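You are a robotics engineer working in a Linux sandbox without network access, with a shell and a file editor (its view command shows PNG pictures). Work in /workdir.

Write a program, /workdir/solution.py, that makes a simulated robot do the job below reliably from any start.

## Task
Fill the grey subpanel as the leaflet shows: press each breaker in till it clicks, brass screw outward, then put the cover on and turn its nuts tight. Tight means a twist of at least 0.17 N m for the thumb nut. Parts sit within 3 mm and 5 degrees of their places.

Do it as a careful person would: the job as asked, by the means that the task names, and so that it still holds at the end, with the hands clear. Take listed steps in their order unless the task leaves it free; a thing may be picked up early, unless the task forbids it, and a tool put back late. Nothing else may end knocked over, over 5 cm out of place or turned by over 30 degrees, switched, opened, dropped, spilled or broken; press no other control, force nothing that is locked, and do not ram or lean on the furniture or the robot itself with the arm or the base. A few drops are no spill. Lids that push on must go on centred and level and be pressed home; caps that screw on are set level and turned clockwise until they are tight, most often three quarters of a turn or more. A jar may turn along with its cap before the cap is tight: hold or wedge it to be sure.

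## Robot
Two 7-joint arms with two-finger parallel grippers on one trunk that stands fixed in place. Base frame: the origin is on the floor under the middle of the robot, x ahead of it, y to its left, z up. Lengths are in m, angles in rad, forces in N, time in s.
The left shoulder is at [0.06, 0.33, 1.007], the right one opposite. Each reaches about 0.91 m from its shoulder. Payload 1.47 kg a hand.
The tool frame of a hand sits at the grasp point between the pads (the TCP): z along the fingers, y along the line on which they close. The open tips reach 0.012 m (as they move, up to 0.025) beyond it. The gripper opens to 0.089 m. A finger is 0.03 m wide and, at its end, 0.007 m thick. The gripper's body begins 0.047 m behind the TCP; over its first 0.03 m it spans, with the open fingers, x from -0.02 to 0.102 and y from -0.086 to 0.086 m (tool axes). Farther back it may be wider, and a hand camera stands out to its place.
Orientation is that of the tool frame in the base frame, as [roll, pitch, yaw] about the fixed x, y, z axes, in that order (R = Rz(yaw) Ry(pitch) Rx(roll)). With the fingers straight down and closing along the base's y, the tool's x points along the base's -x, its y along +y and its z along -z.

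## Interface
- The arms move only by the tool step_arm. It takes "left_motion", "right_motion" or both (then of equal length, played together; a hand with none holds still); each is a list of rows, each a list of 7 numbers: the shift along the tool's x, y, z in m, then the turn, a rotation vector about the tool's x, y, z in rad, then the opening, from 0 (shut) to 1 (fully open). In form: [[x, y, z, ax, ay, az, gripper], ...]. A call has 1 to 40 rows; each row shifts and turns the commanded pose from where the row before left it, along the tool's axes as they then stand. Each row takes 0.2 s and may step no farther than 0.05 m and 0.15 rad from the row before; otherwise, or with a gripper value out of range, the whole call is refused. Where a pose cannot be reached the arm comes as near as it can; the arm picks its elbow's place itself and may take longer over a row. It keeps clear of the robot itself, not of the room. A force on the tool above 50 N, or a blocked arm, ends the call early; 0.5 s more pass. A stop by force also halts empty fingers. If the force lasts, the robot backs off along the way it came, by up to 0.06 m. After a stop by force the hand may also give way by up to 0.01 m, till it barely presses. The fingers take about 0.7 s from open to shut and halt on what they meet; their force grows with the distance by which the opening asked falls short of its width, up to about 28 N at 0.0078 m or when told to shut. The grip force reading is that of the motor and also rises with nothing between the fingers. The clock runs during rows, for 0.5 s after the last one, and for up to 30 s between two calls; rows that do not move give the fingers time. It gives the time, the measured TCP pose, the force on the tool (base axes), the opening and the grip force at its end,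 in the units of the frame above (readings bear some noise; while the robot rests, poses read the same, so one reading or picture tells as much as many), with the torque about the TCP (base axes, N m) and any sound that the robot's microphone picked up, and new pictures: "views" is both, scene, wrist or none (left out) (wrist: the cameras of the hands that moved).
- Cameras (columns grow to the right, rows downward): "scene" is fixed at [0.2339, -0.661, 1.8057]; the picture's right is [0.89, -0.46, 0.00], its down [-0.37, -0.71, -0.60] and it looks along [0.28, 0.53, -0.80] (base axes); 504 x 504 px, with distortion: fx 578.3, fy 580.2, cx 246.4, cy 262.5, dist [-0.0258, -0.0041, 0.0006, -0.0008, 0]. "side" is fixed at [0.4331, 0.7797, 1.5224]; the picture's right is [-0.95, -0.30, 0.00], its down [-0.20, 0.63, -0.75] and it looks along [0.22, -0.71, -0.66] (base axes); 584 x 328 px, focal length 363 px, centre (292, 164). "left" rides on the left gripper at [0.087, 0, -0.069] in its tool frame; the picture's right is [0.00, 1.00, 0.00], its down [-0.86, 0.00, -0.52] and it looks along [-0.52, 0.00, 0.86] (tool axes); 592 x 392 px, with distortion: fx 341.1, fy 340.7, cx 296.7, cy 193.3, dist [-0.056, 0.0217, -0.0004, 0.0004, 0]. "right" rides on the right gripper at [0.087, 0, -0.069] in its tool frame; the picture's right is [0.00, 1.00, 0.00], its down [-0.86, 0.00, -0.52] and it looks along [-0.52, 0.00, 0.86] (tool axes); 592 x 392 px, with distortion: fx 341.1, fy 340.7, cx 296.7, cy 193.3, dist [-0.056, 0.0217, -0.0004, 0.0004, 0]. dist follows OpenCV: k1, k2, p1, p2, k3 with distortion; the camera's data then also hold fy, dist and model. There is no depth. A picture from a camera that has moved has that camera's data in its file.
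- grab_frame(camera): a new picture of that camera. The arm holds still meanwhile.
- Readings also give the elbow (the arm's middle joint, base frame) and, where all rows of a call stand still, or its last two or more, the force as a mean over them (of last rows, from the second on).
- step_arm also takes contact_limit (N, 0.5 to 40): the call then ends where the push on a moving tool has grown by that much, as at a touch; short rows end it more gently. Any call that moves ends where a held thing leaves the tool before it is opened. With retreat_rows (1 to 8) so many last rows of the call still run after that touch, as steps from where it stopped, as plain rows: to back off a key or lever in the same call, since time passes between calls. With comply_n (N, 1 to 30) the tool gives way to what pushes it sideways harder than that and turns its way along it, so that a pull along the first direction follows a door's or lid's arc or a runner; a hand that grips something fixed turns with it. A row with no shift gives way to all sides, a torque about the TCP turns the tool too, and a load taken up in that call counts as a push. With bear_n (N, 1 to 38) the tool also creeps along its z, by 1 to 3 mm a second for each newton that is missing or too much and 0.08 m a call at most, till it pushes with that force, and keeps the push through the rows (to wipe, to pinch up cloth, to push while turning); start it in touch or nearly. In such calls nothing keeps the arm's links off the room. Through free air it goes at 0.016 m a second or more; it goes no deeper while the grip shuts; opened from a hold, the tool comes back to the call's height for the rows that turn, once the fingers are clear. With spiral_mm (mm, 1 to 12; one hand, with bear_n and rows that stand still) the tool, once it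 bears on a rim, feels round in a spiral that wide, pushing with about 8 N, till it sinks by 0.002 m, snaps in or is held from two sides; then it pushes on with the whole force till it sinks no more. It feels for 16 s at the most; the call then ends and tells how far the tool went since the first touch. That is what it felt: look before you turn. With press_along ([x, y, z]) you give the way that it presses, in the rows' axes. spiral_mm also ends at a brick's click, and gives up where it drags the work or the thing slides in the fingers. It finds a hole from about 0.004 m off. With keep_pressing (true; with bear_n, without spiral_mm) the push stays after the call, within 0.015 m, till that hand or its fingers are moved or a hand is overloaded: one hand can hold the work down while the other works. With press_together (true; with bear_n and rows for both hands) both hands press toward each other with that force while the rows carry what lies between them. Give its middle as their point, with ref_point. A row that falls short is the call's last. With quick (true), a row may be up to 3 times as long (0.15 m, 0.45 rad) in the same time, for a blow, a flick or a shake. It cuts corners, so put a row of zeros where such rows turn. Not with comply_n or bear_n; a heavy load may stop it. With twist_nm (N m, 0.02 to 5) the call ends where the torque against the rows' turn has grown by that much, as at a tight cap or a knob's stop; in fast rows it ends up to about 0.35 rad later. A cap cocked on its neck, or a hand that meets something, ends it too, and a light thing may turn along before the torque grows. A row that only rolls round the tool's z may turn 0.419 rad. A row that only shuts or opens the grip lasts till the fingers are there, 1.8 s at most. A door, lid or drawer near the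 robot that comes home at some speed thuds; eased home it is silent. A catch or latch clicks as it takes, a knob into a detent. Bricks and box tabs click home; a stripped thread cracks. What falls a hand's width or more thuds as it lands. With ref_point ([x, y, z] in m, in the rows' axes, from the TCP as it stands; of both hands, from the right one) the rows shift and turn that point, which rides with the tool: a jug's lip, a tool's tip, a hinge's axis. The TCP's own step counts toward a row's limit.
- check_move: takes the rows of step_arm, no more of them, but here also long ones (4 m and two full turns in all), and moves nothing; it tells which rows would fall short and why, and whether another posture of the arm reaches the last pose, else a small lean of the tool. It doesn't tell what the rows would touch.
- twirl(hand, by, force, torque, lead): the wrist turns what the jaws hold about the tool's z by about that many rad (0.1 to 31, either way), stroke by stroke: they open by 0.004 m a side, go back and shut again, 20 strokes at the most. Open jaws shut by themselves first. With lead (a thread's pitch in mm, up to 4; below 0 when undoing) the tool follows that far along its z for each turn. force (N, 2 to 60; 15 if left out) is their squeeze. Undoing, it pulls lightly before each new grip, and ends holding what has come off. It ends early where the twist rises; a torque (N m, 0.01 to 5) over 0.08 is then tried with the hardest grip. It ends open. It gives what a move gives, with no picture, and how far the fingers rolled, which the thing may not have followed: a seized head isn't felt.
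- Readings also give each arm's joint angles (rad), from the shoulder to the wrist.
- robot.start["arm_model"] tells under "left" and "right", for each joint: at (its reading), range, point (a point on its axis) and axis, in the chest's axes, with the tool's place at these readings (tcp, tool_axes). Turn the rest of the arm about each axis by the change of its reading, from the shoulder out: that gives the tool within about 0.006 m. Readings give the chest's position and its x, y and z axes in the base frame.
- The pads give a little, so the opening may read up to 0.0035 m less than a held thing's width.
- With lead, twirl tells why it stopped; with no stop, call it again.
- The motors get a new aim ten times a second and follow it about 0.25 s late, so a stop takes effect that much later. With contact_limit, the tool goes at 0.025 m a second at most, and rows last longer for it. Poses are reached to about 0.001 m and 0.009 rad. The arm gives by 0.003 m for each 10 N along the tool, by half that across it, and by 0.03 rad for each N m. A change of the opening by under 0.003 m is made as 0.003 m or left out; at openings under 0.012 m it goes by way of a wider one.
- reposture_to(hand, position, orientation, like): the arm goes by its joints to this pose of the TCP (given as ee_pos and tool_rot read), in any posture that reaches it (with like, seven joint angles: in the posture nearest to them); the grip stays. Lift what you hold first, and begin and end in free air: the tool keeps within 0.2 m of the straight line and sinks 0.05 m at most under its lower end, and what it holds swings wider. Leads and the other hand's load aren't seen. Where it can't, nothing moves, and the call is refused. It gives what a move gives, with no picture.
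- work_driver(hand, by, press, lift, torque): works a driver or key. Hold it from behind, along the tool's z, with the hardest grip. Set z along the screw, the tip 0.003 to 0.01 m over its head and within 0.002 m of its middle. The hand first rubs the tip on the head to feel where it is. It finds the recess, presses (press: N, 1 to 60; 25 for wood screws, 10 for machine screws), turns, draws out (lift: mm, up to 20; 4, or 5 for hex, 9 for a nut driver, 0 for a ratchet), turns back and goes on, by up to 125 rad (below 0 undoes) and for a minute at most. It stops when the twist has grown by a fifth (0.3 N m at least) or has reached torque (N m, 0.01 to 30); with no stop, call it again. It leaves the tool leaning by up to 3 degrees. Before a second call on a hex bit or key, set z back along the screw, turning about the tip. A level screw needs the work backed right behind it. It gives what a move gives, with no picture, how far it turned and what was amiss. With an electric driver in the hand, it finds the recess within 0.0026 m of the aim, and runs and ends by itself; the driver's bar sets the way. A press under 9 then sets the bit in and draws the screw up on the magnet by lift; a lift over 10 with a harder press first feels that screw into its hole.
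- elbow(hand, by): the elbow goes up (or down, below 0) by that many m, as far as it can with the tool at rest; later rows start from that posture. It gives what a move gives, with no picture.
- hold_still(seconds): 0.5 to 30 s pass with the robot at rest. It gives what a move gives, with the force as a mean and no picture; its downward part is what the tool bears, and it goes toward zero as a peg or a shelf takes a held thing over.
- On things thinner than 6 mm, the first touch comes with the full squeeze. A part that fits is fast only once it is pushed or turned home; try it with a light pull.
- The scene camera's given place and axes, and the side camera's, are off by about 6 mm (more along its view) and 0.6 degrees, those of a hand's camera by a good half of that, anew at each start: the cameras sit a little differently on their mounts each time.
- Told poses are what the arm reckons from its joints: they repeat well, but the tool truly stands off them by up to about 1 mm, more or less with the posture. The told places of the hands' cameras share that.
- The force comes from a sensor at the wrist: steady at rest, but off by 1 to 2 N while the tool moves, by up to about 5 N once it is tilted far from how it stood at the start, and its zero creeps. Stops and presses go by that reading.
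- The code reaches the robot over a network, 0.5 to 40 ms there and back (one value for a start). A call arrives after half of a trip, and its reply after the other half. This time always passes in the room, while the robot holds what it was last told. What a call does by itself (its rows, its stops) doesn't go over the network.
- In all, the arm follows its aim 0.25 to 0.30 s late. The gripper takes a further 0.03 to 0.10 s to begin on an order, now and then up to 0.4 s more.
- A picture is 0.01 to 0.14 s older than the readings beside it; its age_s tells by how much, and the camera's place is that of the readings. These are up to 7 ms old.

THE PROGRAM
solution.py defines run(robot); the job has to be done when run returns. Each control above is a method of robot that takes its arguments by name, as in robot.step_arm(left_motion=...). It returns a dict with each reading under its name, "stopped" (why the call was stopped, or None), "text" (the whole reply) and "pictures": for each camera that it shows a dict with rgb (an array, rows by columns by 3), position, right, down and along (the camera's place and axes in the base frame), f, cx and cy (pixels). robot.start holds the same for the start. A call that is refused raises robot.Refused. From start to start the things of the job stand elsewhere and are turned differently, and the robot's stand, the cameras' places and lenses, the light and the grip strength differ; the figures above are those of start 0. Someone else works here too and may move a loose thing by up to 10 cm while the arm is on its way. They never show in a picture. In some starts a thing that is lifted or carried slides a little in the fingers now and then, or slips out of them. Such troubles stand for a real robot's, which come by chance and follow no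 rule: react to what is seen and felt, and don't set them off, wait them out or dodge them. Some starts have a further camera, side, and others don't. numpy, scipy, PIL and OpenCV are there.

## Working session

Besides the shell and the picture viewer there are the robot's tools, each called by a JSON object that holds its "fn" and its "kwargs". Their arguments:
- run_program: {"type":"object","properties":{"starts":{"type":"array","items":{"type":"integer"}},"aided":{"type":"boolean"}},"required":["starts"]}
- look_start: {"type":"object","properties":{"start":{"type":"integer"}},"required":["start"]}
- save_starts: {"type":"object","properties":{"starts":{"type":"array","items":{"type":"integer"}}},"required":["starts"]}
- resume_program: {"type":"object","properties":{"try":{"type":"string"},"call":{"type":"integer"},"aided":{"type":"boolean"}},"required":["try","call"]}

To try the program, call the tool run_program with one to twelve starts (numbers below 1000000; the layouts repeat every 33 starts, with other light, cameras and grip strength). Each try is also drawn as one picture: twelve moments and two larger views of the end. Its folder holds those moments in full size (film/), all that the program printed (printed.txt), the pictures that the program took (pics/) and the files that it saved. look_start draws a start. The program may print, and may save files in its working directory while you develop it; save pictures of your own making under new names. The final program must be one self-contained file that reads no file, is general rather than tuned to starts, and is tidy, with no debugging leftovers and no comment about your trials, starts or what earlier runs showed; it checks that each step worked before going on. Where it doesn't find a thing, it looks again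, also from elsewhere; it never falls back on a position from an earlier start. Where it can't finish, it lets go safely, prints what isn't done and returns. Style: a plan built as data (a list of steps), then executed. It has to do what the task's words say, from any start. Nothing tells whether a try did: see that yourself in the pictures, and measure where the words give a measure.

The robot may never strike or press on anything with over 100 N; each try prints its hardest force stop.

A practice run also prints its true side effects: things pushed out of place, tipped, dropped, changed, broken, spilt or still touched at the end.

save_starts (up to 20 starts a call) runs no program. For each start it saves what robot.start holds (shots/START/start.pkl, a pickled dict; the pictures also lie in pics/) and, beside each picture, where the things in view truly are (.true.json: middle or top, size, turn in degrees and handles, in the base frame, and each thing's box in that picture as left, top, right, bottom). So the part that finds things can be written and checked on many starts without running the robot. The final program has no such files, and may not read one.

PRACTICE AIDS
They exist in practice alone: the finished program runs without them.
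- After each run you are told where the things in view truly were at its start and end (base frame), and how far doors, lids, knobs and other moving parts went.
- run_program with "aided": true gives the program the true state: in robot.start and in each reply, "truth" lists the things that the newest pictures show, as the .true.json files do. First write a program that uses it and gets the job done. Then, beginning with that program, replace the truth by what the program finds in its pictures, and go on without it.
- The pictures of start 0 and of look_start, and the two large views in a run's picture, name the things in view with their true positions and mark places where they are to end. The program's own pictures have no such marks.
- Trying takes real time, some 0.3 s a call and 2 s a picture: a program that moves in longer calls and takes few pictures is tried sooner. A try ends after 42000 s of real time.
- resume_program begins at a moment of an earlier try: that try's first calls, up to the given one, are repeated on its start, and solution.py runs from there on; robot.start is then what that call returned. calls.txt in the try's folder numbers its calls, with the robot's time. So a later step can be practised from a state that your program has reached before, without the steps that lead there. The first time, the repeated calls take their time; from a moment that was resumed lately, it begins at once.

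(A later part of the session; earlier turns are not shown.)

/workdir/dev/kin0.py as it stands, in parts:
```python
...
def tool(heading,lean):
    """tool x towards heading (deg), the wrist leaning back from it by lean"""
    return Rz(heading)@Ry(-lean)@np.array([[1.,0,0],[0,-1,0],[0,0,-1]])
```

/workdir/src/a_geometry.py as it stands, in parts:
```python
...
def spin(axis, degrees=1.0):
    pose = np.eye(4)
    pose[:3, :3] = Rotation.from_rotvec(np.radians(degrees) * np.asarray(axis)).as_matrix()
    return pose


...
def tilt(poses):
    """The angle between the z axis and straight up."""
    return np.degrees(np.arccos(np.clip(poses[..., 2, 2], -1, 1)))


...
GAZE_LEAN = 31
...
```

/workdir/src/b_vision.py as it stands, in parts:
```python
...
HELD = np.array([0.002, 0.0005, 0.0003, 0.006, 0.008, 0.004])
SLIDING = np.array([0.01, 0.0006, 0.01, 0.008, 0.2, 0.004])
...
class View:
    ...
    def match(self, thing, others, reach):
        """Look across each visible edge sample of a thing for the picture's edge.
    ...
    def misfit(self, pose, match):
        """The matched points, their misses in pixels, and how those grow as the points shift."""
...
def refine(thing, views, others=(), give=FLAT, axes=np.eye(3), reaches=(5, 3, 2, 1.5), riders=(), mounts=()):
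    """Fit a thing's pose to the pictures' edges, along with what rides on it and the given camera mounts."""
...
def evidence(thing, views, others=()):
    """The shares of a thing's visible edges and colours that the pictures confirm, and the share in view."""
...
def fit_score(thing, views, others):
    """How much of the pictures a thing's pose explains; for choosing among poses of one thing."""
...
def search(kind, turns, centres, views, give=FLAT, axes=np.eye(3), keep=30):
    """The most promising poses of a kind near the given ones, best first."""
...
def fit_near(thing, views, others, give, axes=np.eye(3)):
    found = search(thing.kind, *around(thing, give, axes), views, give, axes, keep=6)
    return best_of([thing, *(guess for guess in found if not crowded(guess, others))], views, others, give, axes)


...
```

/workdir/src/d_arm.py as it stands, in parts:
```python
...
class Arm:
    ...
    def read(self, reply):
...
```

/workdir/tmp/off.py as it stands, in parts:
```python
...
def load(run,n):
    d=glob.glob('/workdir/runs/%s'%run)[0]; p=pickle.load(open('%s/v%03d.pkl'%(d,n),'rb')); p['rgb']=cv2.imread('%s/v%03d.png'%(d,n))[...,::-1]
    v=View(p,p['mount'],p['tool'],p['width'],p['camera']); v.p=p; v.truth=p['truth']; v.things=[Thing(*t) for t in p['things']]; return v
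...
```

```bash
cd /workdir; awk '($1>=1169 && $1<=1345)' runs/027_start21/log.txt | cut -c1-170 | grep -v " panel "; echo; awk '($1>=1400 && $1<=1560)' runs/027_start213/log.txt | cut -c1-170| grep -v " panel "; echo; awk '/blue breaker into slot 7 of the near/{f=1} /blue breaker into slot 5/{f=0} f' runs/027_start311/log.txt | cut -c1-170| grep -v " panel "
```

```text
 1169 c709   v127 found blue [ 675.9 -109.8  793.9] tilt 7 trust 0.91/0.7 truth[ 0.1 -0.2  0.1] tilt 7 real 2033
 1169 c709  recovered; missing {}
 1169 c711  HOP blue [ 675.9 -109.8  793.9] tilt 7 right final c6.1 w40/49 lean 18>25 wind 77>80 slack 88>96
 1205 c713   v128 follow flat blue ok [-0.2  0.3  0.4 -0.  -0.  -0.1] e0.91 c0.92 s0.26 seat[ 0.5  4.8  7.1  6.9  0.  -0.2] truth[ 0.3 -0.5 -0.3] tilt 7
 1208 c715   touch free [0.3 0.5 0.2] F [-0.2  0.1  0.3]  q [ -4  43  25  83   1  52 -76]
 1217 c724   v129 held blue [ 0.5 -0.1  0.2 -0.3  0.1  0. ] e0.94 c0.91 s0.35 tilt 0.6 truth[-0.2 -0.7  0.7] tilt 0
 1222 c727   touch free [-0.   0.7 -0.6] F [-0.2  0.1 -0.9] seat[-0.1 -0.5 53.4  0.   0.1  0.2] q [-10  39  29  85   8  54 -82]
 1222 c728   v130 held blue [-0.1 -0.1  0.1 -0.2  0.   0. ] e0.93 c0.90 s0.35 tilt 0.3 truth[ 0.  -0.9 -0. ] tilt 0
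 1231 c736   touch free [0.1 0.1 0.5] F [-0.3  0.2 -0.8] seat[-0.6 -0.3 14.5 -0.1  0.3 -0.2] q [-10  42  29  87   8  48 -83]
 1232 c737   v131 held blue [-0.2  0.3 -0.1  0.2  0.  -0. ] e0.88 c0.84 s0.24 tilt 0.5 truth[-0.5 -0.8  0.3] tilt 0
 1239 c745   touch HIT [-0.3  0.1 12.8] F [-1.8 -0.2 -0.3] seat[ 0.1 -0.2  6.9 -0.1  0.2 -0.1] q [ -9  43  29  87   8  48 -83]
 1241 c747   v132 held blue [ 0.1 -0.1 -0.   0.2  0.   0. ] e0.87 c0.85 s0.24 tilt 0.6 truth[-0.6 -0.3  0.4] tilt 1
 1248 c755   touch HIT [-0.3  0.2  5.4] F [-0.4  0.   0.2] seat[ 0.  -0.6 -0.6 -0.3  0.2  0.4] q [ -9  43  29  88   8  47 -84]
 1248 c755   let go seat [ 0.  -0.6 -0.6 -0.3  0.2  0.4] F [-0.4  0.   0.2]
 1252 c759   v133 follow free blue ok [-2.5 -3.8  1.2 -8.2  6.6 -0.1] e0.74 c0.86 s0.39 seat[ 6.7  9.1  2.1  8.3 -6.6 -0. ] truth[ 2.6  3.5 -1.5] tilt 0
 1252 c759   forget blue [ 673.4 -112.5  788.5] truth[ 2.6  3.5 -1.5] tilt 0
 1252 c759  RECOVER 2 v133
 1265 c765    REPOSTURE None right [-27. -16.  12. 124.   3.  71. -16.] > [ 14. -17. -24. 124.  -7.  72.  -7.]
 1270 c767   v136 found blue [ 676.1 -108.7  786.4] tilt 0 trust 0.88/0.6 truth[-0.1 -0.3  0.6] tilt 0 real 2187
 1270 c767   forget blue [ 676.1 -108.7  786.4] truth[-0.1 -0.3  0.6] tilt 0
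 1313 c773    REPOSTURE None right [-13. -15.  -1. 123.   0.  72. -13.] > [ 15. -17. -25. 123.  -7.  72.  -7.]
 1318 c775   v139 found blue [ 676.  -108.7  786.4] tilt 0 trust 0.84/0.6 truth[-0.  -0.3  0.6] tilt 0 real 2263
 1318 c775  recovered; missing {}

 1404 c749   v139 follow flat white ok [ 0.4  1.   0.5 -0.  -0.  -0.1] e0.85 c0.93 s0.45  truth[-1.4  2.   0.6] tilt 0
 1404 c750  HOP white [ 666.4 -301.   775.4] tilt 0 right final c2.0 w25/34 lean 30>30 wind 70>-29 slack 170>156
 1410 c752   v140 follow flat white ok [0.5 1.3 0.  0.  0.  0. ] e0.90 c0.97 s0.32  truth[-1.9  0.8  0.6] tilt 0
 1414 c754   touch free [-0.7 -0.3 -1.7] F [-0.2 -0.2 -1.1]  q [ 13  74 -59  59 -91 -81  74]
 1421 c759    REFUSED reposture_to it found no way there; nothing moved
 1421 c759  RECOVER 2 v140
 1427 c762   v141 held white [ 0.1  0.2  0.2  0.1 -0.1  0. ] e0.89 c0.88 s0.25 tilt 0.4 truth[-1.   1.8  0. ] tilt 0
 1433 c763   touch HIT [-0.2  0.9  7. ] F [-0.6 -0.6 -1. ] seat[-43.9 151.2  -9.5   0.4   0.5   7.9] q [ 41  81 -85  69 -82 -64 141]
 1433 c763   let go seat [-43.9 151.2  -9.5   0.4   0.5   7.9] F [-0.6 -0.6 -1. ]
 1437 c767   v142 follow flat white ok [ 0.1  1.2  0.4  0.  -0.  -0. ] e0.83 c0.95 s0.38  truth[-1.1  0.8  0.7] tilt 0
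 1448 c773  recovered; missing {}
 1448 c774  HOP white [ 720.1 -210.8  775.3] tilt 0 right final c2.4 w25/34 lean 30>30 wind -3>-29 slack 168>156
 1453 c776   v146 follow flat white ok [-0.2 -1.3 -0.3 -0.   0.  -0.3] e0.88 c0.96 s0.38  truth[-0.9  2.1  1. ] tilt 0
 1457 c778   touch free [ 0.2 -0.4 -0.3] F [-0.3 -0.3 -1.4]  q [-20  42  31 102 -62  18  47]
 1462 c782   v147 held white [-0.1  0.4  0.2  0.1  0.1 -0.1] e0.94 c0.87 s0.24 tilt 0.3 truth[-1.5  2.6  0.9] tilt 0
 1466 c783   touch free [-0.1  0.4  0.6] F [-0.1 -0.1 -2.4] seat[ 0.3 -0.5 54.6  0.1 -0.1  0.1] q [ -4  36  36  99 -60  35  67]
 1466 c784   v148 held white [ 0.2 -0.1 -0.1  0.2  0.  -0.1] e0.95 c0.86 s0.24 tilt 0.4 truth[-1.7  2.5  0.5] tilt 0
 1471 c787   touch free [0.2 0.4 0.2] F [-0.3 -0.5 -2.3] seat[-0.  -0.6 29.2 -0.  -0.1  0. ] q [ -3  38  33  99 -63  33  70]
 1471 c788   v149 held white [ 0.2 -0.6  0.2  0.1  0.   0. ] e0.94 c0.86 s0.24 tilt 0.6 truth[-1.1  2.5  0.6] tilt 0
 1471 c788   let go seat [-0.  -0.4 29.1 -0.1 -0.2  0. ] F [-0.2 -0.4 -2.3]
 1476 c792   v150 follow free white ok [-0.   0.2 -0.3  0.1  0.1  0.1] e0.89 c0.89 s0.38 seat[ 0.1 -0.2  0.1 -0.1 -0.   0.1] truth[-0.9  2.4  1. ] tilt 0
 1483 c796   touch HIT [-0.3 -0.1  7.8] F [-0.2 -0.3 -0.6]  q [-13  43  42  98 -57  29  41]
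 1483 c796   felt right -0.2
 1486 c800    ! snap 
 1486 c800   snap after F [ 0.3 -0.9 15.5] now [-5.6 -4.4 22.6]
 1488 c801 STEP put the cover on real 2414
 1496 c803    REPOSTURE None right [-120.   34.  122.  122.  -29.   79.   12.] > [ 15. -17. -25. 124.  -7.  72.  -7.]
 1496 c804  HOP cover [772.3 300.5 764.8] tilt 0 left final c4.6 w12/32 lean 30>30 wind -98>-71 slack 5>28
 1502 c806   touch free [-0.  -0.  -1.3] F [ 0.1 -0.3  0.2]  q [ -11   71   12   30   18   84 -100]
 1503 c807   v152 follow flat cover ok [-2.5  2.9  0.9  0.   0.1  0.3] e0.87 c0.95 s0.39  truth[ 0.2 -1.5  1.3] tilt 0
 1507 c809   touch free [ 0.3 -0.1 -1.1] F [-0.3 -0.4  0.5]  q [ -12   72   12   39   19   75 -103]
 1514 c813   v153 held cover [-0.2 -0.4 -0.1  0.1 -0.1  0.1] e0.80 c0.94 s0.24 tilt 0.2 truth[-0.1 -1.7  1.1] tilt 0
 1522 c821   touch free [-0.1  0.7  0.3] F [-0.2 -0.3 -4. ] seat[-0.   0.6 22.3 -0.  -0.1  0.1] q [ 12  56  16  58  18  57 -79]
 1523 c822   v154 held cover [ 0.1 -0.   0.  -0.1 -0.1 -0. ] e0.79 c0.94 s0.25 tilt 0.1 truth[-0.5 -1.7  2. ] tilt 0
 1532 c830   touch HIT [ 0.4 -0.2  5.5] F [-1.   0.2 -1.6] seat[ 0.5 -0.2 -0.5  0.  -0.1  0.1] q [ 12  58  15  58  19  56 -80]
 1532 c830   let go seat [ 0.5 -0.2 -0.5  0.  -0.1  0.1] F [-1.   0.2 -1.6]
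 1536 c834   v155 follow free cover ok [ 1.1  0.4 -0.3  0.1  0.1  0.1] e0.94 c0.95 s0.19 seat[ 0.9  0.4 -0.5  0.1  0.   0.1] truth[-0.9 -1.9  0.9] tilt 0
 1536 c834 STEP turn nut 1 tight real 2471
 1541 c836   cover at [ 0.9  0.2 62.4 -0.  -0.   0.1] e0.96
 1554 c838  HOP nut [ 547.8 -121.7  746.2] tilt 0 right final c0.6 w22/36 lean 25>25 wind -10>2 slack 293>234
 1559 c840   touch free [0.9 0.4 1. ] F [-0.4 -0.4 -0.7]  q [ 30  13  -7 137 -15   6  22]
 1560 c841   v157 follow flat nut ok [ 0.6 -1.6 -0.   0.  -0.   4. ] e0.98 c0.93 s0.22  truth[ 13.6 177.3   0.9] tilt 0

  685 c408 STEP press the blue breaker into slot 7 of the near row real 1311
  692 c410  HOP blue [ 576.1 -442.1  775.9] tilt 0 right final c0.6 w25/34 lean 25>25 wind 9>-26 slack 299>155
  694 c412   v81 follow flat blue ok [-0.2 -0.1 -0.2 -0.   0.  -0.3] e0.85 c0.91 s0.37  truth[ 0.1  0.3 -0.8] tilt 0
  700 c415   touch free [0.9 0.2 0.5] F [0.  1.1 0.7]  q [-16  16   6 137  22   2 -27]
  709 c422   v82 held blue [-0.1  0.1  0.7 -0.1 -0.1  0. ] e0.92 c0.86 s0.26 tilt 0.1 truth[-0.5 -0.6 -0.9] tilt 0
  717 c430   touch free [ 0.3  0.7 -0.7] F [ 0.1  0.6 -0.7] seat[-0.4 -0.8 53.3  0.   0.1  0. ] q [ 20  28   4 103 -24  28  43]
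  718 c431   v83 held blue [ 0.2  0.1  0.2 -0.1  0.  -0. ] e0.90 c0.90 s0.27 tilt 0.0 truth[-0.3 -0.  -1.4] tilt 0
  725 c436   touch free [ 0.4  0.7 -0.5] F [ 0.   0.4 -0.9] seat[-0.4 -0.5 13.5  0.2  0.1  0.1] q [ 21  32   2 103 -27  23  45]
  726 c437   v84 SLID blue [-1.7 -0.6 -3.  -0.1  2.7 -0. ] e0.71 c0.96 s0.27 tilt 2.7 truth[ 1.3 -0.2  2.3] tilt 0
  731 c442   touch HIT [-0.2 -0.  13.2] F [-0.4  0.3  0.3] seat[-0.   0.1  7.2  0.1  0.2 -0.1] q [ 24  32  -2 106 -30  18  49]
  732 c444   v85 held blue [-0.2  0.3  0.2 -0.1 -0.1 -0.1] e0.74 c0.95 s0.27 tilt 0.2 truth[ 1.  -0.4  2.5] tilt 3
  735 c445   touch HIT [-0.4  0.5 13.2] F [-0.4  0.3  0.3] seat[ 0.1 -0.3  7.3  0.2  0.3 -0.2] q [ 24  32  -2 106 -30  18  49]
  736 c447   v86 held blue [-0.1 -0.1 -0.1 -0.  -0.  -0.1] e0.76 c0.94 s0.27 tilt 0.3 truth[1.  0.5 2.3] tilt 3
  744 c455   touch HIT [-1.   0.3 17.4] F [-0.5  0.6 -1.4] seat[ 0.2 -0.5 11.3 -0.1 -0.4  0.1] q [ 23  32   0 105 -28  19  47]
  745 c457   v87 held blue [ 0.1 -0.2  0.1 -0.1  0.1 -0. ] e0.76 c0.94 s0.27 tilt 0.5 truth[ 1.7 -0.2  2.1] tilt 2
  753 c465   touch HIT [-1.3 -0.5 10.3] F [-1.2  0.6 -0.8] seat[ 2.8  0.2  4.3 -0.2 -0.2  0.1] q [ 23  32  -1 106 -29  18  48]
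  755 c467   v88 held blue [-0.3  0.2  0.2 -0.1  0.  -0.1] e0.76 c0.95 s0.27 tilt 0.3 truth[ 1.2 -0.3  2.3] tilt 2
  759 c470   touch HIT [-0.1  0.  13.5] F [-0.4  0.6  0. ] seat[ 0.  -0.3  7.5  0.4  0.  -0. ] q [ 24  32  -2 105 -29  18  48]
  760 c472   v89 held blue [-0.1 -0.  -0.  -0.   0.   0. ] e0.77 c0.96 s0.27 tilt 0.2 truth[2.  0.2 2.2] tilt 2
  763 c474   touch HIT [-0.5  0.4 13.2] F [0.1 0.6 0.2] seat[ 0.2 -0.1  7.2 -0.3  0.3  0.1] q [ 24  32  -2 106 -29  17  48]
  765 c476   v90 held blue [ 0.4 -0.1 -0.1 -0.  -0.  -0.1] e0.78 c0.94 s0.27 tilt 0.6 truth[1.1 0.1 2.4] tilt 3
  773 c484   touch HIT [-0.8  0.9 13.5] F [-0.9  0.5 -0.3] seat[-0.5 -1.5  7.5  0.1  0.   0.1] q [ 24  32  -1 105 -29  18  48]
  774 c486   v91 SLID blue [ 1.2  0.3  3.2 -0.  -2.2  0.1] e0.91 c0.85 s0.27 tilt 2.1 truth[ 0.2 -0.1 -0.9] tilt 2
  778 c489   touch HIT [0.2 0.4 6. ] F [0.9 1.2 0.1] seat[ 0.8  0.2 -0.  -0.   0.3  0.1] q [ 22  34   0 105 -27  19  46]
  778 c489   let go seat [ 0.8  0.2 -0.  -0.   0.3  0.1] F [0.9 1.2 0.1]
  782 c493   v92 follow free blue ok [-1.3 -0.4 -1.  -0.4  1.   0.1] e0.84 c0.88 s0.37 seat[ 2.   0.5 -1.2  0.3 -1.   0.1] truth[0.4 0.1 0.2] tilt 0
  789 c497   touch HIT [ 0.3 -0.4  6.9] F [-0.1  0.9  0.7]  q [  9  34  14 102 -19  23  15]
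  789 c497   felt right -1.1
  794 c503    ! snap 
  794 c503   snap after F [-1.5 -0.3 25.7] now [-5.3 -1.9 31.1]
```

```bash
cd /workdir; cat > tmp/u7.py <<'EOF'
exec(open('/workdir/tmp/off.py').read())
import re
def parts(t,v,others):
    m=v.match(t,others,2.5); e=((m[3]>0)/(1+v.misfit(t.pose,m)[1]**2)-.45).sum(); return '%5.1f+%5.1f e%.2f'%(e,fit_score(t,[v],others)-e,evidence(t,[v],others)[0])
for f in sorted(glob.glob('runs/02[347]_*/log.txt')):
    run=f.split('/')[1]
    for l in open(f):
        m=re.search(r' v(\d+) SLID (\w+)',l)
        if not m or m.group(2)=='nut': continue
        v=load(run,int(m.group(1))); t=[t for t in v.things if t.held][0]; others=[o for o in v.things if o is not t]
        axes=(v.tool@spin(Y,-GAZE_LEAN))[:3,:3]; refine(t,[v],others,HELD,axes); s=fit_near(t,[v],others,SLIDING,axes)
        u=min([u for u in v.truth if t.kind in u['name']],key=lambda u:norm(u['centre']-t.centre))
        print(run,m.group(1),t.kind,'kept',parts(t,v,others),'err %.1f/%.1f'%(norm(u['centre']-t.centre)*1000,tilt(t.pose)-u['tilt']),'| slid',parts(s,v,others),'err %.1f/%.1f'%(norm(u['centre']-s.centre)*1000,tilt(s.pose)-u['tilt']))
EOF
python tmp/u7.py
```

```text
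023_start200 27 double kept  13.7+ 28.7 e0.58 err 4.2/-1.1 | slid 120.2+ 38.6 e0.97 err 0.5/0.3
023_start200 78 red kept   0.6+ 15.2 e0.43 err 17.7/1.1 | slid  75.0+ 30.0 e0.94 err 0.8/0.2
023_start200 84 blue kept  -6.2+ 20.0 e0.40 err 4.2/-0.1 | slid  67.9+ 32.0 e0.94 err 0.9/0.4
023_start201 71 blue kept  14.9+ 36.2 e0.61 err 2.7/-1.7 | slid  50.5+ 35.3 e0.92 err 0.9/0.1
023_start201 106 blue kept  43.9+ 10.2 e0.96 err 1.2/0.2 | slid  47.6+  9.8 e0.97 err 1.4/0.4
023_start201 195 blue kept   3.9+ 23.8 e0.54 err 3.5/-0.7 | slid  41.8+ 30.9 e0.80 err 1.8/-0.2
023_start203 72 red kept   7.4+ 27.8 e0.55 err 5.3/-1.8 | slid  55.1+ 30.9 e0.92 err 1.0/0.0
023_start203 101 blue kept   9.3+ 27.6 e0.58 err 4.9/-2.5 | slid  62.4+ 25.0 e0.92 err 1.0/-0.0
023_start204 70 red kept  40.2+ 25.5 e0.81 err 1.5/0.3 | slid  40.2+ 32.9 e0.85 err 1.7/2.7
023_start206 109 red kept  10.8+ 23.7 e0.58 err 8.0/-2.5 | slid  41.3+ 24.4 e0.86 err 0.9/0.3
023_start206 118 blue kept -10.0+ 10.6 e0.40 err 19.8/-1.3 | slid  51.8+ 28.4 e0.88 err 0.4/-1.4
024_start200 96 blue kept  -1.1+  8.5 e0.45 err 17.7/0.4 | slid  24.2+ 21.7 e0.68 err 3.7/7.6
024_start200 97 blue kept   6.3+ 20.7 e0.52 err 8.8/-1.8 | slid  66.0+ 31.9 e0.91 err 1.8/0.4
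024_start206 90 red kept   4.6+ 24.3 e0.53 err 5.9/-1.3 | slid  44.8+ 28.6 e0.92 err 1.0/0.0
024_start210 64 red kept  -1.2+ 29.0 e0.48 err 3.4/-1.8 | slid  57.3+ 29.3 e0.98 err 2.2/0.1
024_start211 27 main kept   1.7+ 28.0 e0.48 err 5.3/0.0 | slid  92.1+ 33.9 e0.85 err 1.4/0.1
024_start211 32 double kept  26.1+ 23.3 e0.62 err 5.9/-1.0 | slid  76.1+ 31.7 e0.84 err 0.8/0.6
024_start212 38 double kept -11.9+ 18.9 e0.42 err 18.0/0.5 | slid 100.8+ 36.0 e0.95 err 0.6/0.3
024_start212 65 red kept  10.3+ 26.7 e0.65 err 2.7/-1.6 | slid  53.6+ 32.2 e0.86 err 1.3/0.2
024_start212 109 blue kept  36.1+  9.0 e0.74 err 1.5/-0.6 | slid  39.7+ 21.0 e0.79 err 3.2/1.7
027_start22 99 red kept  11.5+ 25.5 e0.62 err 4.9/-1.6 | slid  59.3+ 27.0 e0.92 err 0.8/-0.2
027_start31 61 red kept  21.3+ 28.8 e0.65 err 4.2/0.2 | slid  72.8+ 27.0 e0.94 err 1.4/0.7
027_start31 67 red kept -21.1+ 13.1 e0.37 err 5.7/-3.7 | slid  73.7+ 27.5 e0.95 err 1.1/0.0
027_start31 79 red kept   3.1+ 26.1 e0.49 err 5.6/-1.8 | slid  62.1+ 30.9 e0.96 err 1.7/0.2
027_start31 125 white kept  34.8+ 13.4 e0.78 err 3.8/-0.7 | slid  76.2+ 27.6 e0.94 err 0.9/0.4
027_start31 144 cover kept -16.7+ 48.2 e0.42 err 2.1/-0.4 | slid  82.6+ 47.5 e0.79 err 1.9/-0.7
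027_start311 49 red kept  25.6+ 28.6 e0.69 err 2.2/-0.3 | slid  65.5+ 28.5 e0.89 err 1.2/-0.1
027_start311 84 blue kept  27.9+ 28.2 e0.69 err 1.0/0.2 | slid  29.4+ 38.5 e0.71 err 2.7/2.7
027_start311 91 blue kept  29.7+ 37.0 e0.72 err 2.9/-2.0 | slid  54.2+ 29.7 e0.91 err 0.9/0.1
027_start311 110 white kept  27.5+ 33.0 e0.69 err 7.7/-2.2 | slid  49.9+ 22.7 e0.89 err 1.4/0.0
```

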